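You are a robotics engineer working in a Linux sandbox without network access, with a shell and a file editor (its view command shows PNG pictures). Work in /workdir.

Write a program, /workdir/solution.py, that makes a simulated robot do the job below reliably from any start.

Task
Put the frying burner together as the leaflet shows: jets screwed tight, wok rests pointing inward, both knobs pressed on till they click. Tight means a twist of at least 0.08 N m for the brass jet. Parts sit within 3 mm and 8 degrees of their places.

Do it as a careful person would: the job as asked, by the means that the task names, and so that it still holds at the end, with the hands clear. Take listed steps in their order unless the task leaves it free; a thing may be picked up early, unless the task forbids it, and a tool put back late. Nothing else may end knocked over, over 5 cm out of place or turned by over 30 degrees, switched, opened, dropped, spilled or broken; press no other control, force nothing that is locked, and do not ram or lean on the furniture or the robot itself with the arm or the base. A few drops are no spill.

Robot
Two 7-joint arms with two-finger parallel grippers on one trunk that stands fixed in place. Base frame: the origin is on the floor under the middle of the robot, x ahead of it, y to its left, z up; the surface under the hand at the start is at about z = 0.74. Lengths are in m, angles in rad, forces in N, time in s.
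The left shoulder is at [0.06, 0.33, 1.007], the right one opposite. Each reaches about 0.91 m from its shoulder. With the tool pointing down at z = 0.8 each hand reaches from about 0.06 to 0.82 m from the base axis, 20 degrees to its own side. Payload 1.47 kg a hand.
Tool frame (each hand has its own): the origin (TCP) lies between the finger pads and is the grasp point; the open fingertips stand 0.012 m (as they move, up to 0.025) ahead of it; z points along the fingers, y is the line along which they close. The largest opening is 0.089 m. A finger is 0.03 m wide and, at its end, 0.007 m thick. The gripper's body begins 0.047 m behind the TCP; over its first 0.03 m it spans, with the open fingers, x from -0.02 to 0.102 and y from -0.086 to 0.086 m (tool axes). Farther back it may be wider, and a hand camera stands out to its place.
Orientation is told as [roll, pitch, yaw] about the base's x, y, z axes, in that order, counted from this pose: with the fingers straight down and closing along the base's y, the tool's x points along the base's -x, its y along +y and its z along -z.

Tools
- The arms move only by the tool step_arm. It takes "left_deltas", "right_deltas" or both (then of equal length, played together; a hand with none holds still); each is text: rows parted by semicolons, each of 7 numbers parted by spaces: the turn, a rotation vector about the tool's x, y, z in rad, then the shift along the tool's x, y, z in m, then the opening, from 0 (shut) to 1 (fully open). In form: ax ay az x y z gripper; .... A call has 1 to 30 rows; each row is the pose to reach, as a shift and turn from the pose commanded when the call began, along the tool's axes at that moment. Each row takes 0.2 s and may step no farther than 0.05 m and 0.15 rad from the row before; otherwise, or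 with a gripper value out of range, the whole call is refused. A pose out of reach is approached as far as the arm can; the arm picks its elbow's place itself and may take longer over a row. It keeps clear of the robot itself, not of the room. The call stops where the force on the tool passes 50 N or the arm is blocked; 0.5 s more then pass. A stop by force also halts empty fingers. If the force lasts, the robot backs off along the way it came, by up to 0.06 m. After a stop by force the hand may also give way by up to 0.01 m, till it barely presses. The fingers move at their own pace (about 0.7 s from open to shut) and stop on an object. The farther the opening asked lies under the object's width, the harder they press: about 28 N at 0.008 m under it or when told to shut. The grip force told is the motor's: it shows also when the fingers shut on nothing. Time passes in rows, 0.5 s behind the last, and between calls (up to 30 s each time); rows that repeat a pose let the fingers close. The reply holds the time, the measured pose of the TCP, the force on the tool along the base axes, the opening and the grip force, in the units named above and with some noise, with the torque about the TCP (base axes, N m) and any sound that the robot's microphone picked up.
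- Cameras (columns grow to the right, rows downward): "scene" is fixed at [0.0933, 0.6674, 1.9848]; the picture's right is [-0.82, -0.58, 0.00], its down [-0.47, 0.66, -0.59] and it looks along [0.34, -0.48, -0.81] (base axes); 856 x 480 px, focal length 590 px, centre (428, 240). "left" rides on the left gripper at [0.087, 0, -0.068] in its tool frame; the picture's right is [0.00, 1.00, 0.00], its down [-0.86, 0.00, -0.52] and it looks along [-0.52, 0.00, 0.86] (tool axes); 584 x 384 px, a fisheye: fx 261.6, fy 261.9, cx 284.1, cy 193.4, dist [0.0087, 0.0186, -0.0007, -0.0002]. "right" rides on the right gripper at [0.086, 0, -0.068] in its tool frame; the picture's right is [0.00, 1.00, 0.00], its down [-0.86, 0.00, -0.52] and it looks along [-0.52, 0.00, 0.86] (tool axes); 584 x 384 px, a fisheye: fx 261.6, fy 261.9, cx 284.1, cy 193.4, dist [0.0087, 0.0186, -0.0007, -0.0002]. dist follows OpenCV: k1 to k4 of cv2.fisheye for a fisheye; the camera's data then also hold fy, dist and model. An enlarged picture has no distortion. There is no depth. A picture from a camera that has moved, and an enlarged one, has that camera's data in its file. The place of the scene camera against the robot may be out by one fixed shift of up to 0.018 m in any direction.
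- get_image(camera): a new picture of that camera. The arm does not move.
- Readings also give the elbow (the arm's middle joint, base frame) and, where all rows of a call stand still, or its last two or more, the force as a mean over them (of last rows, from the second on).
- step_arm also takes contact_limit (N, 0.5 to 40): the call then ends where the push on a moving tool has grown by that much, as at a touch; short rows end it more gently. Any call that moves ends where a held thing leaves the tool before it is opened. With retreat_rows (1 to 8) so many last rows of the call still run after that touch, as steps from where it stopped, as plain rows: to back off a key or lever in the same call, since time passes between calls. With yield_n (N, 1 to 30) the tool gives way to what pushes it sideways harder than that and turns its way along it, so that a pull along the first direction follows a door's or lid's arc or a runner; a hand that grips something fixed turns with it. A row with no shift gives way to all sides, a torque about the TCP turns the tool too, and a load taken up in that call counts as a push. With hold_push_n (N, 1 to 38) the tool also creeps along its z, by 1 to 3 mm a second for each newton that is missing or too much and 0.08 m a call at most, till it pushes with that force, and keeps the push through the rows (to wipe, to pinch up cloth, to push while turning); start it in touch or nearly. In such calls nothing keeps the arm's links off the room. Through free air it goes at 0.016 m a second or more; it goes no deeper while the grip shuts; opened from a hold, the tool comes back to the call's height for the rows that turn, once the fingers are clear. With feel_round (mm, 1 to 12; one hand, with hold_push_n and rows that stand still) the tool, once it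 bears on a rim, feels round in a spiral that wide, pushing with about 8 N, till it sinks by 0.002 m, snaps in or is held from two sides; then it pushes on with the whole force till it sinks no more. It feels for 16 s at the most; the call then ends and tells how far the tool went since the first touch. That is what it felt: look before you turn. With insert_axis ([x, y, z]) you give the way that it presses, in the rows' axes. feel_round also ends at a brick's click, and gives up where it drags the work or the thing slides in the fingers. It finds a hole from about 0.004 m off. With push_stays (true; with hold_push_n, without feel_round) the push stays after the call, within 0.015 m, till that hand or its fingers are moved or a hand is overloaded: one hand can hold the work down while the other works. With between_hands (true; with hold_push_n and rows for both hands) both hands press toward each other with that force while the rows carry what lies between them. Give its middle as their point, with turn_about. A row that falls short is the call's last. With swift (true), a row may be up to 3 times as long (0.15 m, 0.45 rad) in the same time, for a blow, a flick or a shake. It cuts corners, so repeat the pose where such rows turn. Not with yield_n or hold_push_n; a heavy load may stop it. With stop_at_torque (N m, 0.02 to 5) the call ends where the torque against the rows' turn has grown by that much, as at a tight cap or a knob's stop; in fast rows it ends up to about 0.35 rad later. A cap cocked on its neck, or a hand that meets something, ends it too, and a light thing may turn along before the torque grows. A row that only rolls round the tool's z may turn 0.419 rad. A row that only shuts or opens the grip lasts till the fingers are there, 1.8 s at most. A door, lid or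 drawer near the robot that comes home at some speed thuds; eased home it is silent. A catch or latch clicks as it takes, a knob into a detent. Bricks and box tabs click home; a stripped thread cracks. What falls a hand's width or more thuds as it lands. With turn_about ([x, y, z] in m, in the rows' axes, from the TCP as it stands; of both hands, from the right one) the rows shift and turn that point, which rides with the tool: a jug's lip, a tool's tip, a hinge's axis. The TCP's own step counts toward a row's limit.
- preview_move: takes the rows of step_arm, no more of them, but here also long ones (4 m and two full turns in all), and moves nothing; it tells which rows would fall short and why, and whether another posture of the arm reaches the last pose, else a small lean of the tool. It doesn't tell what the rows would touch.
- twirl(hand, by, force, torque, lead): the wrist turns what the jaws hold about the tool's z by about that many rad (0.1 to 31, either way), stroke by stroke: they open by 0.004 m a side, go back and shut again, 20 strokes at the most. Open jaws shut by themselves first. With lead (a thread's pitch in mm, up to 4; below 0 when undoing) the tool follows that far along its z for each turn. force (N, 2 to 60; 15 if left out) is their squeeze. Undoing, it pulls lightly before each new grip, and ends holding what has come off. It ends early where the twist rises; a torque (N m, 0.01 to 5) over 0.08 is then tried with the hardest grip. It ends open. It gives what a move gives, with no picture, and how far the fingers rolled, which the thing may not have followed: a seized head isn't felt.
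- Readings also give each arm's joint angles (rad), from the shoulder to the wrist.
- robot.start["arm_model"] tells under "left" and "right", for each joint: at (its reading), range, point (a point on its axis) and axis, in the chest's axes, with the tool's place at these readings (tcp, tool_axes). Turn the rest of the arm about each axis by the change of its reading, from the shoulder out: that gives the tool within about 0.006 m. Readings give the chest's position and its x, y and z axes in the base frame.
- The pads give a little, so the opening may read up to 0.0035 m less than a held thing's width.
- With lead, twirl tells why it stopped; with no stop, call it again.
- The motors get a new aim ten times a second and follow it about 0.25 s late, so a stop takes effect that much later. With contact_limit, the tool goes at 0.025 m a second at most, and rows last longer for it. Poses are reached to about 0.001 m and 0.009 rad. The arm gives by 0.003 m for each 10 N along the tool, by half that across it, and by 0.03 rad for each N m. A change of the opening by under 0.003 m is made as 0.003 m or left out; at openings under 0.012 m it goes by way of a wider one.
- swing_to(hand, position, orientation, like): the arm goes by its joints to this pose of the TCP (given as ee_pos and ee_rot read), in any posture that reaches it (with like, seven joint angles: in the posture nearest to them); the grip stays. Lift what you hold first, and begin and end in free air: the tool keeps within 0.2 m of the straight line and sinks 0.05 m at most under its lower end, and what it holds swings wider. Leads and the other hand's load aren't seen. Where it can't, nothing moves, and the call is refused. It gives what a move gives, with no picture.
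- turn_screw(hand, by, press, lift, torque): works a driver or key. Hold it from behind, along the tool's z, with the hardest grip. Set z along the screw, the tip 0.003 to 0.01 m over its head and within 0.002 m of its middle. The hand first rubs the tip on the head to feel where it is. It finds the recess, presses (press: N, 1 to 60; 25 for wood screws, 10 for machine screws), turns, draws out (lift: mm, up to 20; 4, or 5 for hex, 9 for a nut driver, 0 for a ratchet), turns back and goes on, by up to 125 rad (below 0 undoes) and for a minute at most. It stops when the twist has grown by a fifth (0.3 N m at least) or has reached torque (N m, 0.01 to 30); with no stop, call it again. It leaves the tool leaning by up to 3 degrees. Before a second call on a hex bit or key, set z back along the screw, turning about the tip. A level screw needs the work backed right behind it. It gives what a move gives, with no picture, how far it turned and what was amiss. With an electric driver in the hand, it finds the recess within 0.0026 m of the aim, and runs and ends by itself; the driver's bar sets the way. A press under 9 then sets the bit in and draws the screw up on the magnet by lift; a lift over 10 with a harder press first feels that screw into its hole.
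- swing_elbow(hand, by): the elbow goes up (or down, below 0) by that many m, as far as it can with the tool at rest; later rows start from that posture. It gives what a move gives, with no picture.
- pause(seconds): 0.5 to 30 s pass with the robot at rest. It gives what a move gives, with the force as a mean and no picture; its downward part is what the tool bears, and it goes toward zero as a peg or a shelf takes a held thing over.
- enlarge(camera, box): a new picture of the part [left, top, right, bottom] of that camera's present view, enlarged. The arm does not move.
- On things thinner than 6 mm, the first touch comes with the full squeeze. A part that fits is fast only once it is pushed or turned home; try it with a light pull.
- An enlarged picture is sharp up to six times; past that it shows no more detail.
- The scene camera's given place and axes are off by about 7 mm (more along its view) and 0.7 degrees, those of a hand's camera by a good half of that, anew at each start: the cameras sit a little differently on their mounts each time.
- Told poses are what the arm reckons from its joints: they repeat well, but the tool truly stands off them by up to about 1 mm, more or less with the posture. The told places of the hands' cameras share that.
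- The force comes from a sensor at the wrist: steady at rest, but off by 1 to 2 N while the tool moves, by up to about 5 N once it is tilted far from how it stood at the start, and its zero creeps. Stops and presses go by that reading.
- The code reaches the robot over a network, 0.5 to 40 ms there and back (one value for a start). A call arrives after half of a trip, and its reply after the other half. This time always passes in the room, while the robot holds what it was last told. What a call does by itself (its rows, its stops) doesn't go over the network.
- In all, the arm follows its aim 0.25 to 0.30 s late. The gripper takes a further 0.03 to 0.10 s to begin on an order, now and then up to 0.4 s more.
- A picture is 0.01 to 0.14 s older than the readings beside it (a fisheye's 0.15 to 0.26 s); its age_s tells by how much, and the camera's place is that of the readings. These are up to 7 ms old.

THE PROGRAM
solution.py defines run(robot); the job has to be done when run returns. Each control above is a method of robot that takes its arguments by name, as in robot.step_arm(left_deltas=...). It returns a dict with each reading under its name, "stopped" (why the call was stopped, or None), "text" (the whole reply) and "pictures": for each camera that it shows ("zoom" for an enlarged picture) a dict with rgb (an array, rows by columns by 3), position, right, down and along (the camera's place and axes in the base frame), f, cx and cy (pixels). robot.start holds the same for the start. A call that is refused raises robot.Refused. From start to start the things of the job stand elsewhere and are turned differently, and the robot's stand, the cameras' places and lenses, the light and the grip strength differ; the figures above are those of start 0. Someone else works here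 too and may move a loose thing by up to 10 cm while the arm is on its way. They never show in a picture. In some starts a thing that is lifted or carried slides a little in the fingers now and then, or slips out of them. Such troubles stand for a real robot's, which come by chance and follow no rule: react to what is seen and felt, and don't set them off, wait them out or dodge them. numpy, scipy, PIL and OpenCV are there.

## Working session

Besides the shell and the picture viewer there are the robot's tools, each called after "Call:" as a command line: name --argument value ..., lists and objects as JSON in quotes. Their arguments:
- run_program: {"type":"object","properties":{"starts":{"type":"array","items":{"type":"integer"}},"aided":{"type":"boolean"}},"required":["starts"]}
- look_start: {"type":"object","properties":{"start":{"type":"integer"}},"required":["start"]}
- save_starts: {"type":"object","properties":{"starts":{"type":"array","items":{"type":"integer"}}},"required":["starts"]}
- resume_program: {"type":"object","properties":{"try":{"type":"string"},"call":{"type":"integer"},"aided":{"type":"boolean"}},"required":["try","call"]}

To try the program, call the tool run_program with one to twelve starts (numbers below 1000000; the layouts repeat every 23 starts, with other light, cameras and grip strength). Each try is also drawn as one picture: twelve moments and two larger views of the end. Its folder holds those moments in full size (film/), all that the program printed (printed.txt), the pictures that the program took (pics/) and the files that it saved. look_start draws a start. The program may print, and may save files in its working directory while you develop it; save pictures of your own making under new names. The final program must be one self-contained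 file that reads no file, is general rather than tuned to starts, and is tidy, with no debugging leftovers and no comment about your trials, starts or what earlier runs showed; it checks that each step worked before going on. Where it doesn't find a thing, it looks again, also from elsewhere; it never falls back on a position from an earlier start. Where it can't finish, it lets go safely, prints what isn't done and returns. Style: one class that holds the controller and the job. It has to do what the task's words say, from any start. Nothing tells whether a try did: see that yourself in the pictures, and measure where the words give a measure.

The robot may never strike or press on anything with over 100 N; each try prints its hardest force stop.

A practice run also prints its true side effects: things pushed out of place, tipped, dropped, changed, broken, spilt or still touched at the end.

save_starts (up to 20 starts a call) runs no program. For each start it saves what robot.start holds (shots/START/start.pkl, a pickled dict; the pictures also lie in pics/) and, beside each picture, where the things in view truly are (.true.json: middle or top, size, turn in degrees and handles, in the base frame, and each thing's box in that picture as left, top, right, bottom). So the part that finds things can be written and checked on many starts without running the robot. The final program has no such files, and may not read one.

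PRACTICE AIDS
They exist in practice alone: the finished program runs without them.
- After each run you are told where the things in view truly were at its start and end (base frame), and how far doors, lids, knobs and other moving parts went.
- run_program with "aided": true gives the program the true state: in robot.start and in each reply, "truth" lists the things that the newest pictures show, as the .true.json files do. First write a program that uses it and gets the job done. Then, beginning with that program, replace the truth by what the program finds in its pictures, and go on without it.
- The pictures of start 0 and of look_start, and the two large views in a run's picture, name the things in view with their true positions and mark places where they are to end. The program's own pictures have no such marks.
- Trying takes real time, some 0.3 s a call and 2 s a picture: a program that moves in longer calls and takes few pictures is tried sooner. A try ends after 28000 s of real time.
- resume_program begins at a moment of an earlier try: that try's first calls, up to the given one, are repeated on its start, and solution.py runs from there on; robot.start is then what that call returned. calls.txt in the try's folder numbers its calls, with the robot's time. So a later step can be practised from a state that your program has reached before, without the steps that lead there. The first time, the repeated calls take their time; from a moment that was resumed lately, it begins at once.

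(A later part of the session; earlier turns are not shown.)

```bash
cd /workdir; ls dev dev/src; wc -l dev/src/*; cat dev/build.sh
```

```text
dev:
base.py
base0.pkl
base1.pkl
build.sh
cal0.pkl
cal1.pkl
cal10.pkl
cal11.pkl
cal2.pkl
cal3.pkl
cal4.pkl
cal5.pkl
cal6.pkl
cal7.pkl
cal8.pkl
cal9.pkl
core.py
exp1.py
exp2.py
exp_survey.py
fitbase.py
fitbase2.py
fitparts.py
mont.py
off.py
pfit.py
pr.sh
show_find.sh
src
t_cal.py
t_cal2.py
t_cue.py
t_find.py
t_foot.py
t_lay.py
t_leaf.py
t_ly.py
t_obj.py
t_ov.py
t_plan.py
t_rel.py
t_rel2.py
things0.pkl
things1.pkl
things10.pkl
things11.pkl
things2.pkl
things3.pkl
things4.pkl
things5.pkl
things6.pkl
things7.pkl
things8.pkl
things9.pkl
util.py

dev/src:
00_head.py
10_geom.py
20_move.py
30_cam.py
40_fit.py
50_find.py
60_plan.py
65_survey.py
70_handle.py
75_fasten.py
80_job.py
90_dev.py
99_run.py
   98 dev/src/00_head.py
  145 dev/src/10_geom.py
  142 dev/src/20_move.py
   53 dev/src/30_cam.py
  152 dev/src/40_fit.py
  154 dev/src/50_find.py
  212 dev/src/60_plan.py
  135 dev/src/65_survey.py
  150 dev/src/70_handle.py
   87 dev/src/75_fasten.py
  114 dev/src/80_job.py
   58 dev/src/90_dev.py
    4 dev/src/99_run.py
 1504 total
#!/bin/bash
# usage: dev/build.sh [final | experiment.py]  -> solution.py ; always refreshes dev/core.py
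cd /workdir; cat dev/src/*.py > dev/core.py; cp dev/core.py solution.py
if [ "$1" = final ]; then cat $(ls dev/src/*.py | grep -v 90_dev) | grep -v '# DEV$' > solution.py
elif [ -n "$1" ]; then cat "$@" >> solution.py; fi
python3 -m py_compile solution.py && wc -l solution.py
```

```bash
cd /workdir; cat dev/src/00_head.py dev/src/10_geom.py dev/src/20_move.py
```

```text
"""Assembles the frying burner as its leaflet shows.

The hand cameras are calibrated on the burner base, the loose parts are found in a survey of the
table, and each part is then measured from close by, gripped, measured again in the fingers, fitted
under force control and checked in a picture.  Poses are 4 x 4 matrices; shapes are given in mm.
"""
from itertools import product
from types import SimpleNamespace as Record

import cv2
import numpy as np
from scipy.spatial import ConvexHull
from scipy.spatial.transform import Rotation

MM = 0.001
HANDS = ('left', 'right')
SIDE = {'left': 1, 'right': -1}
TOOL_DOWN = np.diag([-1.0, 1.0, -1.0, 1.0])
FULL_OPENING = 0.0887
WRIST_BEHIND, WRIST_ASIDE, WRIST_REACH = 0.247, 0.076, 0.640
WORK_AREA = ((-0.43, 0.33), (-0.58, 0.58))      # about the middle of the burner base
DECK, DISC = 0.050, 0.127      # height and radius of the burner base
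STUD_CIRCLE = 0.040
SOCKET_CIRCLE = 0.100
STEMS = {'red knob': (-0.148, 0.027), 'black knob': (-0.148, -0.027)}
SURE, LIKELY = 0.45, 0.25      # agreement between a shape's edges and the pictures
HOVER = 0.035      # height from which a part or a seat is looked at
PITCH = 0.0011      # of the jets' thread
STROKE_STEP = 0.12
TIGHT = 0.15      # twist (N m) that a jet is given
UPRIGHT = 0.98      # cosine of the greatest tilt of a part that stands on its foot
VERBOSE = False  # DEV

# How many there are of each thing, its order of symmetry, the cue that gives it away from above,
# and the radii (mm) between which that cue shows.
THINGS = {
    'rack': (1, 2, 'cream', 0, 50),
    'head': (1, 6, 'brass', 34, 46),
    'shield': (1, 24, 'any', 64, 78),
    'seal': (1, 24, 'red', 14, 25),
    'red knob': (1, 24, 'red', 0, 14),
    'rest': (4, 1, 'dark', 0, 12),
    'black knob': (1, 24, 'dark', 0, 14),
    'jet': (6, 24, 'brass', 0, 7),
    'spreader': (1, 24, 'any', 0, 20),
}

# Ways to grip: the point between the pads (mm), the turns of the fingers round the part and their
# roll (degrees), the width and how far the fingertips reach past the point (mm), and a handicap.
# Grips with a handicap of MAKESHIFT serve only to get a part out of a tight spot.
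MAKESHIFT = 3.0
KNOB_GRIPS = [((0, 0, 26), (0,), 0, 34, (6, 9), 0)]
GRIPS = {
    'seal': [((0, 0, 4.5), (0,), 0, 50, (2.8,), 0)],
    'head': [((0, 0, 28), range(0, 60, 15), 0, 32, (9, 5), 0), ((40, 0, 21.5), range(0, 360, 30), 0, 8, (4.5,), MAKESHIFT)],
    'jet': [((0, 0, 21.5), (0,), 0, 16, (5, 8), 0), ((0, 0, 9), (0,), 0, 19, (5,), MAKESHIFT),
            ((0, 0, 15.5), (0,), 90, 31, (6,), MAKESHIFT)],
    'spreader': [((0, 0, 23.5), (0,), 0, 50, (7, 4), 0)],
    'shield': [((0, 71, 33), (0, 180), 0, 4.4, (11, 7), 0)],
    'rest': [((0, 0, 60), (0, 180), 0, 11.8, (14, 7), 0), ((12.9, 0, 51), (90, 270), 0, 53.7, (6, 4), 0.6),
             ((0, 0, 58), (35, 145, 215, 325), 0, 36, (10,), MAKESHIFT)],
    'red knob': KNOB_GRIPS,
    'black knob': KNOB_GRIPS,
}
GAPS = ((0.005, 0.0), (0.0028, 0.35))      # between a part and each open finger, and the cost
LEANS = (0, 5, 10, 15, 20, 27, 35, 45, 55, 70, 90, 110, 135, 180)


class BurnerJob:
    """The controller of both arms, and the job that they do."""

    def __init__(self, robot):
        self.robot = robot
        self.now = dict(robot.start)
        self.shapes = self.make_shapes()
        chest = np.array(self.now['chest position'])
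        self.shoulder = {h: chest + self.now['arm_model'][h]['point'][0] for h in HANDS}
        self.offset = {h: np.zeros(3) for h in HANDS}
        self.aim = {h: self.tool(h) for h in HANDS}
        self.opening = {h: self.now[h + '_width'] for h in HANDS}
        self.mount_error = {h: np.eye(4) for h in HANDS}
        self.lens, self.mount, self.views = {}, {}, []
        for hand in HANDS:
            data = (robot.start['pictures'] if hand in robot.start['pictures']
                    else robot.get_image(camera=hand)['pictures'])[hand]
            self.mount[hand] = np.linalg.inv(self.tool(hand)) @ self.told_camera(data)
            self.lens[hand] = self.picture(hand, data)
            self.views.append(self.lens[hand])
        self.table = 0.74
        self.base = None
        self.fixtures = []      # the burner base and the leaflet
        self.things = []        # loose parts, fitted parts and the jet rack
        self.active = None      # the hand that is out over the table
        self.held = None        # the part in the fingers
        self.in_hand = None     # its pose in the tool frame
        self.held_width = 0.0
        self.lost = None        # where a part went missing
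        self.hulls = {}

    # ------------------------------------------------------------------ poses and shapes

    @staticmethod
    def frame(place=(0, 0, 0), yaw=0.0, pitch=0.0, roll=0.0):
        pose = np.eye(4)
        pose[:3, :3] = Rotation.from_euler('xyz', [roll, pitch, yaw]).as_matrix()
        pose[:3, 3] = place
        return pose

    @staticmethod
    def nudge(change):
        """The pose made of a shift (first three numbers) and a rotation vector."""
        pose = np.eye(4)
        pose[:3, :3] = cv2.Rodrigues(np.asarray(change[3:6], float))[0]
        pose[:3, 3] = change[:3]
        return pose

    @staticmethod
    def difference(start, end):
        """Shift and rotation vector that lead from one pose to another, in the first one's axes."""
        step = np.linalg.inv(start) @ end
        return np.r_[step[:3, 3], Rotation.from_matrix(step[:3, :3]).as_rotvec()]

    @staticmethod
    def apply(pose, points):
        return np.asarray(points) @ pose[:3, :3].T + pose[:3, 3]

    @staticmethod
    def shifted(pose, x=0.0, y=0.0, z=0.0):
        pose = pose.copy()
        pose[..., :3, 3] += (x, y, z)
        return pose

    @staticmethod
    def wrap(angle, period=2 * np.pi):
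        return (angle + period / 2) % period - period / 2

    @staticmethod
    def yaw_of(pose):
        return np.arctan2(-pose[..., 0, 1], pose[..., 1, 1])

    @staticmethod
    def lathe(profile, sides=32, at=(0, 0)):
        turn = np.arange(sides) * 2 * np.pi / sides
        return np.array([(at[0] + r * np.cos(a), at[1] + r * np.sin(a), z) for r, z in profile for a in turn])

    @staticmethod
    def tube(inner, outer, low, high, sides):
        return [np.array([(r * np.cos(a), r * np.sin(a), z) for r in (inner, outer) for z in (low, high)
                          for a in np.array([i, i + 1]) * 2 * np.pi / sides]) for i in range(sides)]

    @staticmethod
    def block(xs, ys, zs):
        return np.array(list(product(xs, ys, zs)), float)

    @staticmethod
    def slab(outline, half):
        """An outline in x and z, drawn out along y."""
        return np.array([(x, y, z) for x, z in outline for y in (-half, half)], float)

    @staticmethod
    def shape(solids, spacing=None):
        """A union of convex solids; with a spacing also points along its edges, each with the
        edge's direction and the normals of the two faces that meet there."""
        solids = [np.asarray(s, float) * MM for s in solids]
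        hulls = [ConvexHull(s) for s in solids]
        planes = [np.unique(h.equations.round(7), axis=0) for h in hulls]
        middles = np.array([s.mean(0) for s in solids])
        radii = np.array([np.linalg.norm(s - m, axis=1).max() for s, m in zip(solids, middles)])
        shape = Record(solids=solids, planes=planes, middles=middles, radii=radii, corners=np.vstack(solids))
        shape.centre = np.average(middles, axis=0, weights=[h.volume for h in hulls])
        if spacing:
            rows = []
            for k, (solid, hull) in enumerate(zip(solids, hulls)):
                normals = hull.equations[:, :3]
                for i, side in product(range(len(normals)), range(3)):
                    j = hull.neighbors[i, side]
                    if j > i and normals[i] @ normals[j] < 0.9999:
                        a, b = solid[np.delete(hull.simplices[i], side)]
                        length = np.linalg.norm(b - a)
                        count = max(1, round(length / (spacing * MM)))
                        rows += [[k, *(a + t * (b - a)), *((b - a) / length), *normals[i], *normals[j]]
                                 for t in (np.arange(count) + 0.5) / count]
            rows = np.array(rows)
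            for k, p in enumerate(planes):
                rows = rows[(rows[:, 0] == k) | ((rows[:, 1:4] @ p[:, :3].T + p[:, 3]).max(1) > 1e-5)]
            shape.points, shape.tangents, shape.face_a, shape.face_b = np.split(rows[:, 1:], 4, axis=1)
        return shape

    def make_shapes(self):
        lathe, tube, block, slab, corner = self.lathe, self.tube, self.block, self.slab, 1 / np.cos(np.pi / 6)
        base = [lathe([(126.8, 40), (126.8, 49), (125.8, 50)], 96), *tube(61.9, 66.5, 49, 56, 48),
                lathe([(12 * corner, 49), (12 * corner, 69.3), (10.7 * corner, 71.5)], 6),
                block((-181.2, -130), (-51, 51), (0, 36))]
        base += [lathe([(3.9, 35), (3.9, 52.6), (2.8, 54)], 24, np.array(at) / MM) for at in STEMS.values()]
        feet = [block((-168, -144), (-80, -50), (0, 24)), block((-181, -130), (-51, 51), (0, 36))]
        for quarter in range(4):
            turn = self.frame(yaw=np.pi / 4 + quarter * np.pi / 2)
            feet += [self.apply(turn, solid) for solid in (block((100, 143), (-13.5, 13.5), (0, 6.5)),
                                                           block((126, 139), (-6.5, 6.5), (0, 11)),
                                                           block((100, 120), (-10, 10), (0, 45)))]
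            for sign, (half, span, axes) in product((1, -1), ((16.5, 11.5, [0, 1, 2]), (11.5, 20.7, [1, 0, 2]))):
                wall = [(half, 49), (half + 4.2, 49), (half + 4.2, 62), (half + 1.5, 62), (half, 60.5)]
                wall = slab([(sign * x, z) for x, z in wall], span)[:, axes]
                base.append(self.apply(turn, wall + (SOCKET_CIRCLE / MM, 0, 0)))
        studs = [lathe([(4, 13), (4, 24.5), (3, 26)], 24, at) for at in lathe([(STUD_CIRCLE / MM, 0)], 6)[:, :2]]
        knob = self.shape([lathe([(12, 0), (12, 21)]), lathe([(17, 20), (17, 30.5), (15.6, 32)])], 1.5)
        return {
            'base': self.shape(base, 4),
            'plain base': self.shape([base[0], *base[49:53]], 4),
            'leaflet': self.shape([slab([(0, 0), (137, 259), (139, 258), (2, 0)], 211),
                                   block((2, 205), (-210, 210), (0, 1))], 10),
            'rack': self.shape([block((-73.7, 73.7), (-49, 49), (0, 7.5)),
                                *(lathe([(3, 7), (3, 17)], 4, at) for at in product((-50, 0, 50), (-25, 25)))], 3),
            'feet': self.shape(feet),
            'seal': self.shape(tube(14.5, 25, 0, 8, 48), 2),
            'head': self.shape([lathe([(54, 0), (54, 14)], 96), lathe([(16, 13), (16, 35), (15, 36)]),
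                                lathe([(5, 35), (5, 50.5), (4, 52)], 24), *studs], 2),
            'jet': self.shape([lathe([(8.25 * corner, 0), (8.25 * corner, 14)], 6),
                               lathe([(8, 13), (8, 25.8), (6.2, 31)]), lathe([(3.6, 30), (3.6, 31.1)], 24)], 1),
            'spreader': self.shape([lathe([(13, 0), (13, 22)]),
                                    lathe([(25, 21), (25, 26), (24, 27), (15, 29.2), (4, 30.2)], 48)], 2),
            'shield': self.shape(tube(69.9, 72.7, 0, 40, 96), 5),
            'rest': self.shape([block((-15.8, 15.8), (-10.9, 10.9), (0, 16.2)), block((-14, 12), (-5.9, 5.9), (15, 47)),
                                slab([(-14, 45.8), (39.7, 45.8), (39.7, 54.8), (-4.4, 81.6), (-14, 81.6)], 5.9)], 2),
            'red knob': knob,
            'black knob': knob,
        }

    @staticmethod
    def fingertip(width):
        """How far the fingertips stand ahead of the TCP at this opening."""
        return np.sqrt(0.055 ** 2 - (width / 2 - 0.009) ** 2) - 0.0297

    def hand_solids(self, width):
        """The fingers and the gripper's body, in mm and in the tool frame."""
        tip, pad = self.fingertip(width) / MM, width / 2 / MM
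        solids = [self.block((-27, 27), (-55, 55), (-150, -45))]
        for mirror in ((1, 1, 1), (1, -1, 1)):
            link = [(pad + 1, tip - 44), (pad + 17, tip - 42), (pad + 52, tip - 64), (pad + 52, tip - 80), (25, -75)]
            solids += [self.block((-15, 15), (pad, pad + 7.2), (tip - 48, tip)) * mirror,
                       self.block((-9, 9), (pad + 7, pad + 13.7), (tip - 48, tip - 12)) * mirror,
                       self.slab(link, 16)[:, [1, 0, 2]] * mirror]
        return solids

    # ------------------------------------------------------------------ moving the arms

    def call(self, control, **arguments):
        reply = getattr(self.robot, control)(**arguments)
        self.now.update(reply)
        if self.held:
            self.held.pose = self.tool(self.active) @ self.in_hand
        self.log_call(control, arguments, reply)  # DEV
        return reply

    def tool(self, hand):
        roll, pitch, yaw = self.now[hand + '_ee_rot']
        return self.frame(self.now[hand + '_ee_pos'] + self.offset[hand], yaw, pitch, roll) @ TOOL_DOWN

    def arm_state(self, hand, poses):
        """How far the wrist is from the shoulder, and the heading of the arm, for tool poses."""
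        axis = poses[..., :3, 2]
        arm = poses[..., :3, 3] - WRIST_BEHIND * axis - self.shoulder[hand]
        along = (arm * axis).sum(-1)
        across = np.linalg.norm(arm - along[..., None] * axis, axis=-1)
        return np.hypot(along, across - WRIST_ASIDE), np.arctan2(arm[..., 1], arm[..., 0])

    def wrist_turn(self, hand, poses):
        """The last joint's turn from the middle of its range, and the tool's yaw that has no jump there."""
        middle = self.arm_state(hand, poses)[1] + SIDE[hand] * np.pi
        turn = self.wrap(self.yaw_of(poses) - middle)
        return turn, middle + turn

    def coordinates(self, hand, pose, present=False):
        roll, pitch, yaw = Rotation.from_matrix((pose @ TOOL_DOWN)[:3, :3]).as_euler('xyz')
        turn, near = self.wrist_turn(hand, pose)
        if present:
            near += SIDE[hand] * self.now[hand + '_joint angles'][6] - turn
        return np.r_[pose[:3, 3], near + self.wrap(yaw - near), pitch, roll]

    def path(self, hand, goals, stride, swing):
        """Poses along straight lines through the goals; the wrist turns the way that its range allows."""
        here, poses = self.coordinates(hand, self.aim[hand], present=True), []
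        for goal in goals:
            there = self.coordinates(hand, goal)
            if abs(self.wrap(there[3] - here[3])) < 0.1 and np.linalg.norm(there[:2] - here[:2]) < 0.03:
                there[3] = here[3] + self.wrap(there[3] - here[3])
            way = there - here
            count = int(max(np.linalg.norm(way[:3]) / stride, np.abs(way[3:]).sum() / swing)) + 1
            for t in np.arange(1, count + 1) / count:
                point = here + t * way
                poses.append(self.frame(point[:3], *point[3:]) @ TOOL_DOWN)
            here = there
        return poses

    def rows(self, hand, poses, widths):
        """Poses and openings in the form that step_arm takes, with no jump in the rotation vector."""
        rows, last = [], np.zeros(3)
        for pose, width in zip(poses, widths):
            step = self.difference(self.aim[hand], pose)
            other = step[3:] * (1 - 2 * np.pi / max(np.linalg.norm(step[3:]), 1e-9))
            last = min((step[3:], other), key=lambda turn: np.linalg.norm(turn - last))
            rows.append(' '.join(f'{v:.5f}' for v in (*last, *step[:3], np.clip(width / FULL_OPENING, 0, 1))))
        return ';'.join(rows)

    def play(self, hand, poses, widths=None, **options):
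        """Runs through the poses; tells whether that went to the end without a stop."""
        widths = [self.opening[hand]] * len(poses) if widths is None else widths
        while poses:
            turned = np.cumsum([np.linalg.norm(self.difference(a, b)[3:])
                                for a, b in zip([self.aim[hand]] + poses[:29], poses)])
            count = len(turned) if options.get('stop_at_torque') else int((turned < 4.4).sum())
            reply = self.call('step_arm', **{hand + '_deltas': self.rows(hand, poses[:count], widths)}, **options)
            self.opening[hand] = widths[count - 1]
            error = self.difference(poses[count - 1], self.tool(hand))
            if reply['stopped'] or 'hold_push_n' in options or np.linalg.norm(error[:3]) > 0.003:
                self.aim[hand] = self.tool(hand)
            else:
                self.aim[hand] = poses[count - 1] @ self.nudge(0.4 * error)
            if self.held and self.now[hand + '_width'] < 0.5 * self.held_width:
                raise RuntimeError(f'the {self.held.kind} has slipped out of the fingers')
            if reply['stopped']:
                return False
            poses, widths = poses[count:], widths[count:]
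        return True

    def move(self, hand, *goals, width=None, settle=0, stride=0.045, swing=0.14, **options):
        if width is not None:
            self.opening[hand] = min(width, FULL_OPENING)
        poses = self.path(hand, goals, stride, swing)
        return self.play(hand, poses + poses[-1:] * settle, **options)

    def set_fingers(self, hand, width):
        self.opening[hand] = min(width, FULL_OPENING)
        self.play(hand, [self.aim[hand]] * 2)
        return self.now[hand + '_width']

    def down_pose(self, place, yaw, lean=0.0):
        return self.frame(place, yaw, lean) @ TOOL_DOWN

    def reaches(self, hand, *goals):
        """Asks the robot whether the hand can go through these poses."""
        poses, stride = [self.aim[hand]] * 31, 0.1
        while len(poses) > 30:
            poses, stride = self.path(hand, goals, stride, 4 * stride), 1.3 * stride
        reply = self.robot.preview_move(**{hand + '_deltas': self.rows(hand, poses, [self.opening[hand]] * len(poses))})
        self.log('preview', len(poses), reply['text']) if hand + ' hand would fall short' in reply else 0  # DEV
        return hand + ' hand would fall short' not in reply

    def travel(self, hand, goal, width=None):
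        """Takes the hand and what it holds up, over all that is in the way, and down into a pose."""
        start, relief = self.aim[hand], self.relief()
        level = self.shifted(goal, z=start[2, 3] - goal[2, 3])
        points = np.vstack([np.vstack(self.hull(opening, 0.002)[2:])[::2] for opening in (self.opening[hand], width or 0.01)])
        if self.held:
            points = np.vstack([points, self.apply(self.in_hand, self.held.shape.points)])
        floor = self.table + (0.08 if np.linalg.norm(level[:3, 3] - start[:3, 3]) > 0.03 and not self.held else 0)
        points = self.spread(np.array(self.path(hand, [level], 0.008, 0.08)), points)
        height = start[2, 3] + self.sunk(relief, np.maximum(relief.wide, floor), points).max() + 0.015
        up, over = (self.shifted(pose, z=max(height - pose[2, 3], 0)) for pose in (start, goal))
        pace = dict(stride=0.03, swing=0.12) if self.held else dict(stride=0.06, swing=0.28, swift=True)
        done = up[2, 3] < start[2, 3] + 0.002 or self.move(hand, up, stride=0.02)
        done = done and self.move(hand, over, width=width, settle=1, **pace)
        if done and over[2, 3] > goal[2, 3] + 0.001:
            done = self.move(hand, goal, stride=0.005, contact_limit=8)
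        error = self.difference(goal, self.tool(hand))
        self.log('travel error', error * 1000) if np.abs(error[:3]).max() > 0.002 else 0  # DEV
        return done and np.linalg.norm(error[:3]) < 0.004 and np.linalg.norm(error[3:]) < 0.03

    def lower(self, hand, goal, beyond=0.0):
        """Goes gently into a pose, or on till something is touched; tells how far above it the hand stays."""
        self.move(hand, self.shifted(goal, z=-beyond), stride=0.004, contact_limit=5)
        return self.tool(hand)[2, 3] - goal[2, 3]

    def rise(self, hand, height=HOVER):
        self.move(hand, self.shifted(self.aim[hand], z=height), stride=0.01)

    def park(self, hand):
        self.travel(hand, self.down_pose((0.30, 0.44 * SIDE[hand], self.table + 0.30), SIDE[hand] * 1.2), FULL_OPENING)

    def use(self, hand):
        """Makes room for this hand."""
        for other in HANDS:
            if other != hand and self.active in (other, None):
                self.park(other)
        self.active = hand
```

```bash
cd /workdir; cat dev/src/30_cam.py dev/src/40_fit.py dev/src/50_find.py
```

```text
    # ------------------------------------------------------------------ cameras

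    @staticmethod
    def told_camera(data):
        pose = np.eye(4)
        axes = np.column_stack([data['right'], data['down'], data['along']])
        pose[:3, :3] = Rotation.from_matrix(axes).as_matrix()
        pose[:3, 3] = data['position']
        return pose

    def picture(self, hand, data):
        told = self.told_camera(data)
        return Record(hand=hand, told=told, tool=told @ np.linalg.inv(self.mount[hand]),
                      width=self.now[hand + '_width'], rgb=np.asarray(data['rgb']), cache={},
                      focal=np.array([data['f'], data.get('fy', data['f'])]),
                      centre=np.array([data['cx'], data['cy']]),
                      fisheye=np.array(data['dist']) if data.get('model') == 'fisheye' else None)

    def camera(self, view):
        return self.shifted(view.told @ self.mount_error[view.hand], *self.offset[view.hand])

    def project(self, view, points, camera=None):
        points = np.asarray(points)
        inverse = np.linalg.inv(self.camera(view) if camera is None else camera).astype(points.dtype)
        x, y, z = (inverse[:3, :3] @ points.reshape(-1, 3).T + inverse[:3, 3:]).reshape(3, *points.shape[:-1])
        if view.fisheye is None:
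            scale = 1 / np.maximum(z, 1e-4)
        else:
            radius = np.sqrt(x * x + y * y) + 1e-9
            angle = np.arctan2(radius, z)
            scale = angle * np.polyval(np.array([*view.fisheye[::-1], 1], points.dtype), angle * angle) / radius
        (fx, fy), (cx, cy) = view.focal.tolist(), view.centre.tolist()
        return np.stack([cx + fx * x * scale, cy + fy * y * scale], -1)

    def snap(self, hand):
        self.call('pause', seconds=0.5)
        return self.picture(hand, self.call('get_image', camera=hand)['pictures'][hand])

    def zoom(self, hand, points, border=12):
        """An enlarged picture of the part of the present view that holds these points."""
        lens = self.lens[hand]
        pixels = self.project(lens, points, self.tool(hand) @ self.mount[hand] @ self.mount_error[hand])
        size = np.array(lens.rgb.shape[1::-1])
        low, high = np.clip(pixels.min(0), 0, size), np.clip(pixels.max(0), 0, size)
        half = int(np.clip((high - low).max() / 2 + border, 50, 150))
        middle = np.clip((low + high) / 2, half, size - half).astype(int)
        box = [int(v) for v in (*(middle - half), *(middle + half))]
        return self.picture(hand, self.call('enlarge', camera=hand, box=box)['pictures']['zoom'])

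    def look(self, hand, points):
        """A wide picture, and an enlarged one of these points."""
        return [self.snap(hand), self.zoom(hand, points)]

    # ------------------------------------------------------------------ matching shapes to pictures

    @staticmethod
    def blocked(shape, points, eye):
        """Which points the shape hides from the eye; all in the shape's frame."""
        way = eye - points
        length = np.linalg.norm(way, axis=1)
        way = way / length[:, None]
        apart = shape.middles - points[:, None]
        along = np.clip((apart * way[:, None]).sum(2), 0, length[:, None])
        near = ((apart - along[..., None] * way[:, None]) ** 2).sum(2) < shape.radii ** 2
        hidden = np.zeros(len(points), bool)
        for k in np.flatnonzero(near.any(0)):
            rays, planes = np.flatnonzero(near[:, k] & ~hidden), shape.planes[k]
            rate = way[rays] @ planes[:, :3].T + 1e-12
            meet = -(points[rays] @ planes[:, :3].T + planes[:, 3] + 2e-5) / rate
            enter = np.where(rate < 0, meet, 3e-4).max(1, initial=3e-4)
            hidden[rays] = enter < np.minimum(np.where(rate > 0, meet, 9).min(1), length[rays])
        return hidden

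    def unseen(self, view, points, others=()):
        """Which points lie outside the picture, behind the fingers or behind other things."""
        camera = self.camera(view)
        pixels, sight = self.project(view, points), points - camera[:3, 3]
        hidden = ((pixels < 3) | (pixels > np.array(view.rgb.shape[1::-1]) - 4)).any(1)
        hidden |= sight @ camera[:3, 2] < 0.53 * np.linalg.norm(sight, axis=1)
        hidden |= self.project(self.lens[view.hand], points, camera)[:, 1] > 350
        if 'fingers' not in view.cache:
            view.cache['fingers'] = self.shape(self.hand_solids(view.width)[1:])
        fingers = Record(shape=view.cache['fingers'], pose=self.shifted(view.tool, *self.offset[view.hand]))
        for other in (fingers, *others):
            inverse = np.linalg.inv(other.pose)
            hidden[~hidden] = self.blocked(other.shape, self.apply(inverse, points[~hidden]),
                                           self.apply(inverse, camera[:3, 3]))
        return hidden

    def outline(self, view, shape, pose, others=(), most=900):
        """The points of a shape's rims and creases that a view shows, with their directions."""
        eye = self.apply(np.linalg.inv(pose), self.camera(view)[:3, 3])
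        front_a, front_b = (((eye - shape.points) * face).sum(1) > 0 for face in (shape.face_a, shape.face_b))
        crease = (shape.face_a * shape.face_b).sum(1) < 0.9
        chosen = np.flatnonzero((front_a ^ front_b) | (front_a & front_b & crease))
        chosen = chosen[::len(chosen) // most + 1]
        chosen = chosen[~self.unseen(view, self.apply(pose, shape.points[chosen]), others)]
        chosen = chosen[~self.blocked(shape, shape.points[chosen], eye)]
        return shape.points[chosen], shape.tangents[chosen]

    def normals(self, view, points, tangents):
        """The pixels of edge points, and the directions across their edges in the picture."""
        pixels = self.project(view, points)
        along = self.project(view, points + 1e-4 * tangents) - pixels
        along /= np.linalg.norm(along, axis=-1, keepdims=True) + 1e-12
        return pixels, along[..., ::-1] * (1, -1)

    @staticmethod
    def sample(image, pixels):
        pixels = np.float32(pixels)
        return cv2.remap(image, pixels[..., 0], pixels[..., 1], cv2.INTER_LINEAR, borderMode=cv2.BORDER_REPLICATE)

    @staticmethod
    def smooth(view):
        if 'smooth' not in view.cache:
            view.cache['smooth'] = cv2.GaussianBlur(np.float32(view.rgb), (0, 0), 0.8 if view.fisheye is not None else 1.1)
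        return view.cache['smooth']

    def edge_field(self, view, blur=0):
        """For each pixel how surely an edge passes there, as a vector at twice the edge's angle."""
        if blur not in view.cache:
            if blur:
                view.cache[blur] = cv2.GaussianBlur(self.edge_field(view), (0, 0), blur)
            else:
                down, right = np.gradient(np.log(self.smooth(view) + 25), axis=(0, 1))
                power = (right ** 2 + down ** 2).sum(2, keepdims=True)
                field = np.dstack([(right ** 2 - down ** 2).sum(2), (2 * right * down).sum(2)])
                view.cache[blur] = field / (power + max(6 * np.median(power), 4e-4))
        return view.cache[blur]

    def agreement(self, shape, pose, views, others=(), shifts=((0, 0, 0),), blur=0, most=300):
        """How well the pictures show a shape's edges at a pose, from 0 to 1, for each of some shifts."""
        total, count = np.zeros(len(shifts)), 1e-9
        for view in views:
            points, tangents = self.outline(view, shape, pose, others, most)
            if len(points) > 8:
                points = self.apply(pose, points)
                x, y = self.normals(view, points, tangents @ pose[:3, :3].T)[1].T
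                pixels = self.project(view, np.float32(points) + np.float32(shifts)[:, None])
                field = self.sample(self.edge_field(view, blur), pixels)
                total += field[..., 0] @ (x * x - y * y) + field[..., 1] @ (2 * x * y)
                count += len(points)
        return total / (count + 20)

    def sweep(self, shape, poses, views, others=(), span=0.012, step=0.002, blur=1):
        """The best of some poses, each also shifted over a level grid, and its agreement."""
        line = np.arange(-span, span + step / 2, step)
        shifts = self.block(line, line, [0])
        scores = np.array([self.agreement(shape, pose, views, others, shifts, blur, 160) for pose in poses])
        best, shift = np.unravel_index(scores.argmax(), scores.shape)
        return self.shifted(poses[best], *shifts[shift]), scores.max()

    def find_edges(self, view, points, tangents, reach):
        """The nearest clear edge across each point's own: its pixel, its normal and a weight."""
        pixels, across = self.normals(view, points, tangents)
        steps = np.arange(-reach - 1, reach + 1.01, 0.5)
        line = pixels[:, None] + steps[:, None] * across[:, None]
        along = across[:, None, ::-1] * (1, -1)
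        profile = sum(self.sample(self.smooth(view), line + k * along) for k in (-1.5, 0, 1.5)) / 3
        slope = np.linalg.norm(profile[:, 2:] - profile[:, :-2], axis=2) * 100 / (profile[:, 1:-1].mean(2) + 40)
        before, here, after = slope[:, :-2], slope[:, 1:-1], slope[:, 2:]
        merit = ((here >= before) & (here > after)) * np.minimum(here, 10) * np.exp(-(steps[2:-2] / reach) ** 2)
        best = np.arange(len(points)), merit.argmax(1)
        bend = np.minimum(before[best] - 2 * here[best] + after[best], -1e-6)
        offset = steps[2:-2][best[1]] + np.clip(0.25 * (before[best] - after[best]) / bend, -0.5, 0.5)
        weight = np.clip(here[best] / 8, 0, 1) * (merit[best] > 0) * (here[best] > 1.5)
        return pixels + offset[:, None] * across, across, weight

    def fit(self, shape, pose, views, others=(), slack=(0.01, 0.01, 0, 0, 0, 0.3), reaches=(4, 2, 1),
            axes=None, calibrate=None):
        """Moves a shape till its edges lie on those in the pictures, looking for them within each
        of the reaches (mm) in turn.  The slack tells how far it may shift and turn along the given
        axes (level ones through the shape, if none); with calibrate, that hand's camera moves too."""
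        axes = self.frame(self.apply(pose, shape.centre)) if axes is None else axes
        local, mount = np.linalg.inv(axes) @ pose, self.mount_error[calibrate or HANDS[0]]
        slack = np.r_[slack, [0.005] * 3 + [0.01] * 3 if calibrate else [0] * 6]
        free, state = np.flatnonzero(slack), np.zeros(12)

        def placed(state):
            if calibrate:
                self.mount_error[calibrate] = mount @ self.nudge(state[6:])
            return axes @ self.nudge(state[:6]) @ local

        def misfit(state):
            pose = placed(state)
            return np.concatenate([((self.project(view, self.apply(pose, points)) - pixels) * across).sum(1) / scale
                                   for view, points, scale, pixels, across, _ in matches])

        for reach in reaches:
            pose, matches = placed(state), []
            for view in views:
                points, tangents = self.outline(view, shape, pose, others)
                if len(points) > 8:
                    distance = np.linalg.norm(self.apply(pose, points).mean(0) - view.told[:3, 3])
                    pixels = max(1.5, np.ceil(2 * reach * MM * view.focal[0] / distance) / 2)
                    matches.append((view, points, max(0.4, pixels / 5),
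                                    *self.find_edges(view, self.apply(pose, points), tangents @ pose[:3, :3].T, pixels)))
            for _ in range(4 if matches else 0):
                error = misfit(state)
                slopes = np.column_stack([(misfit(state + 1e-6 * np.eye(12)[k]) - error) / 1e-6 for k in free])
                weights = 0.1 * np.concatenate([match[-1] for match in matches]) / (1 + error ** 2)
                state[free] -= np.linalg.solve(slopes.T * weights @ slopes + np.diag(slack[free] ** -2.0),
                                               slopes.T * weights @ error + state[free] / slack[free] ** 2)
        return placed(state)

    # ------------------------------------------------------------------ finding things

    def thing(self, kind, pose):
        return Record(kind=kind, shape=self.shapes[kind], pose=pose, host=None, merit=0.0)

    def middle(self, thing):
        return self.apply(thing.pose, thing.shape.centre)

    def corners(self, thing):
        return self.apply(thing.pose, thing.shape.corners)

    def lowest(self, thing):
        return self.corners(thing)[:, 2].min()

    def around(self, thing):
        """All else that may hide a thing or be in the way."""
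        return [other for other in self.fixtures + self.things if other is not thing]

    def resting_poses(self, kind):
        """The ways in which a thing can lie on a level surface, upright first, its middle over the origin."""
        shape = self.shapes[kind]
        planes = ConvexHull(shape.corners).equations
        heights = -(planes[:, :3] @ shape.centre + planes[:, 3])
        feet = shape.centre + heights[:, None] * planes[:, :3]
        poses = {}
        for plane, height, foot in sorted(zip(planes, heights, feet), key=lambda face: (face[0][2], face[1])):
            key = tuple(plane[:3].round(1)) if THINGS[kind][1] == 1 else round(plane[2], 1)
            if key not in poses and (planes[:, :3] @ foot + planes[:, 3]).max() < 1e-6:
                roll, pitch = np.arctan2(-plane[1], -plane[2]), np.arcsin(plane[0])
                poses[key] = self.frame((0, 0, height), 0, pitch, roll) @ self.frame(-shape.centre)
        return list(poses.values())[:1 if kind in ('rack', 'head', 'shield', 'seal') else None]

    def cues(self, views, level, others):
        """Maps of the work area: how much it looks like brass, red and so on just above a level."""
        x, y = np.meshgrid(*(np.arange(*limits, 2 * MM) for limits in WORK_AREA), indexing='ij')
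        points = np.float32(np.dstack([x + self.base[0, 3], y + self.base[1, 3], np.full_like(x, level + 0.015)]))
        sums, total = 0, 1e-6
        for view in views:
            coarse = cv2.resize(points, None, fx=0.25, fy=0.25, interpolation=cv2.INTER_AREA)
            seen = ~self.unseen(view, coarse.reshape(-1, 3), others).reshape(coarse.shape[:2])
            seen = np.float32(cv2.resize(np.float32(seen), x.shape[::-1]) > 0.9)
            if not seen.any():
                continue
            picture = self.sample(self.smooth(view), self.project(view, points))
            fill = cv2.blur(picture * seen[..., None], (81, 81)) / (cv2.blur(seen, (81, 81))[..., None] + 1e-4)
            ground = cv2.medianBlur(np.uint8(np.where(seen[..., None] > 0, picture, fill)), 51)
            picture = np.log(picture + 10)
            contrast = picture - np.log(np.float32(ground) + 10)
            tint = picture - np.median(picture[seen > 0] - picture[seen > 0].mean(1, keepdims=True), axis=0)
            warm, red = tint[..., 0] - tint[..., 2], tint[..., 0] - tint[..., 1]
            cues = {'brass': np.minimum(warm / 0.7, 4 - 6 * red / np.maximum(warm, 0.1)),
                    'red': (red - 0.3) / 0.2,
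                    'dark': np.minimum(-contrast.mean(2) / 0.35, 2 - np.abs(warm) / 0.2),
                    'cream': np.minimum(warm / 0.1, 3 - warm / 0.15),
                    'any': np.abs(contrast).max(2) / 0.2}
            weight = seen / np.linalg.norm(points - view.told[:3, 3], axis=2) ** 3
            sums = sums + weight * np.clip(list(cues.values()), 0, 1) ** 2
            total = total + weight
        return Record(points=points, level=level, hidden=total < 3, maps=dict(zip(cues, sums / (total + 3))))

    def vacant(self, cues):
        """A map of where no known thing stands on the level of these cues."""
        free = np.ones(cues.points.shape[:2], np.uint8)
        for other in self.fixtures + self.things:
            for solid in other.shape.solids if other.kind != 'rack' else ():
                corners = self.apply(other.pose, solid)
                if corners[:, 2].min() < cues.level + 0.03 and corners[:, 2].max() > cues.level + 0.007:
                    cells = np.int32((corners[:, 1::-1] - cues.points[0, 0, 1::-1]) / (2 * MM) + 0.5)
                    cv2.fillConvexPoly(free, cv2.convexHull(cells), 0)
        return cv2.erode(free, np.ones((7, 7)))

    def candidates(self, kind, cues):
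        """Yields the likeliest places of a kind of thing, apart from those of the things known by then."""
        _, _, cue, inner, outer = THINGS[kind]
        radius = np.hypot(*np.mgrid[-50:51, -50:51]) * 2
        inside, outside = (radius >= inner) & (radius <= outer), (radius > outer + 4) & (radius < outer + 20)
        clutter = np.maximum(cues.maps[cue], cues.hidden * (cue == 'any'))
        surround = cv2.filter2D(clutter, -1, outside / outside.sum()) * (0.9 if cue == 'any' else 0.4)
        untried = np.ones(cues.points.shape[:2], np.uint8)
        for _ in range(THINGS[kind][0] + 8):
            free = self.vacant(cues)
            merit = cv2.filter2D(cues.maps[cue] * free, -1, inside / inside.sum()) - surround
            merit *= untried * free
            if merit.max() < 0.04:
                return
            row, column = np.unravel_index(merit.argmax(), merit.shape)
            cv2.circle(untried, (int(column), int(row)), max(9, outer // 3), 0, -1)
            yield cues.points[row, column] - (0, 0, 0.015)

    def best_views(self, views, place, others, count=6):
        """The nearest views that show a place."""
        probes = place + self.block((-0.01, 0.01), (-0.01, 0.01), (0.01, 0.03))
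        merits = [np.mean(~self.unseen(view, probes, others)) / np.linalg.norm(view.told[:3, 3] - place) ** 2
                  for view in views]
        return [views[k] for k in np.argsort(merits)[::-1][:count] if merits[k] > 0]

    def support(self, place):
        """A place on the table, raised if it is on the rack."""
        for rack in (thing for thing in self.things if thing.kind == 'rack'):
            if (np.abs(self.apply(np.linalg.inv(rack.pose), place)) < (0.072, 0.047, 0.005)).all():
                return place + (0, 0, 0.008)
        return place

    def recognise(self, kind, place, views, tumbled):
        """A thing of this kind near a place, in the pose that suits the views best."""
        shape, symmetry, others = self.shapes[kind], THINGS[kind][1], self.around(None)
        views, best = self.best_views(views, place, others), self.thing(kind, self.frame(place))
        for k, resting in enumerate(self.resting_poses(kind)[:None if tumbled else 1]):
            period = 2 * np.pi / (symmetry if abs(resting[2, 2]) > 0.99 else 1)
            step = 0.08 if kind in ('rack', 'head') else np.pi / 12
            poses = [self.frame(self.support(place), yaw) @ resting for yaw in np.arange(0, period - 0.01, step)]
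            pose = self.sweep(shape, poses, views[:4], others, span=0.024 if kind in ('rack', 'rest') else 0.014)[0]
            pose = self.fit(shape, pose, views, others, reaches=(4, 3, 2, 1.5))
            merit = self.agreement(shape, pose, views, others)[0] - 0.03 * (k > 0)
            if merit > best.merit:
                best.pose, best.merit = pose, merit
            if merit > SURE:
                break
        return best

    def lacking(self, kind):
        return THINGS[kind][0] - sum(thing.kind == kind for thing in self.things)

    def find_things(self, views, level):
        """Looks in the views for the things that are not known yet; doubtful finds come last."""
        cues, doubtful = self.cues(views, level, self.fixtures), []

        def accept(found):
            apart = [np.linalg.norm(self.middle(found) - self.middle(other)) for other in self.things
                     if other.kind != 'rack']
            if self.lacking(found.kind) and min(apart, default=1) > 0.015:
                self.things.append(found)

        for tumbled, kind in product((False, True), THINGS):
            for place in self.candidates(kind, cues) if self.lacking(kind) else ():
                found = self.recognise(kind, place, views, tumbled or kind == 'jet')
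                print('   ', kind, (place[:2] * 1000).round(), round(found.merit, 2), found.pose[2, 2].round(2)) if VERBOSE else 0  # DEV
                if found.merit > SURE:
                    accept(found)
                elif found.merit > LIKELY:
                    doubtful.append(found)
                if not self.lacking(kind):
                    break
        for found in sorted(doubtful, key=lambda found: -found.merit):
            accept(found)

    def find_leaflet(self, views):
        """The leaflet stands behind the base; it is not to be touched."""
        shape = self.shapes['leaflet']
        poses = [self.base @ self.frame((0.15, 0, 0), yaw) for yaw in np.arange(-0.3, 0.31, 0.05)]
        pose = self.sweep(shape, poses, views, self.fixtures, span=0.16, step=0.008, blur=3)[0]
        pose = self.fit(shape, pose, views, self.fixtures, reaches=(10, 6, 3))
        self.fixtures.append(self.thing('leaflet', pose))
```

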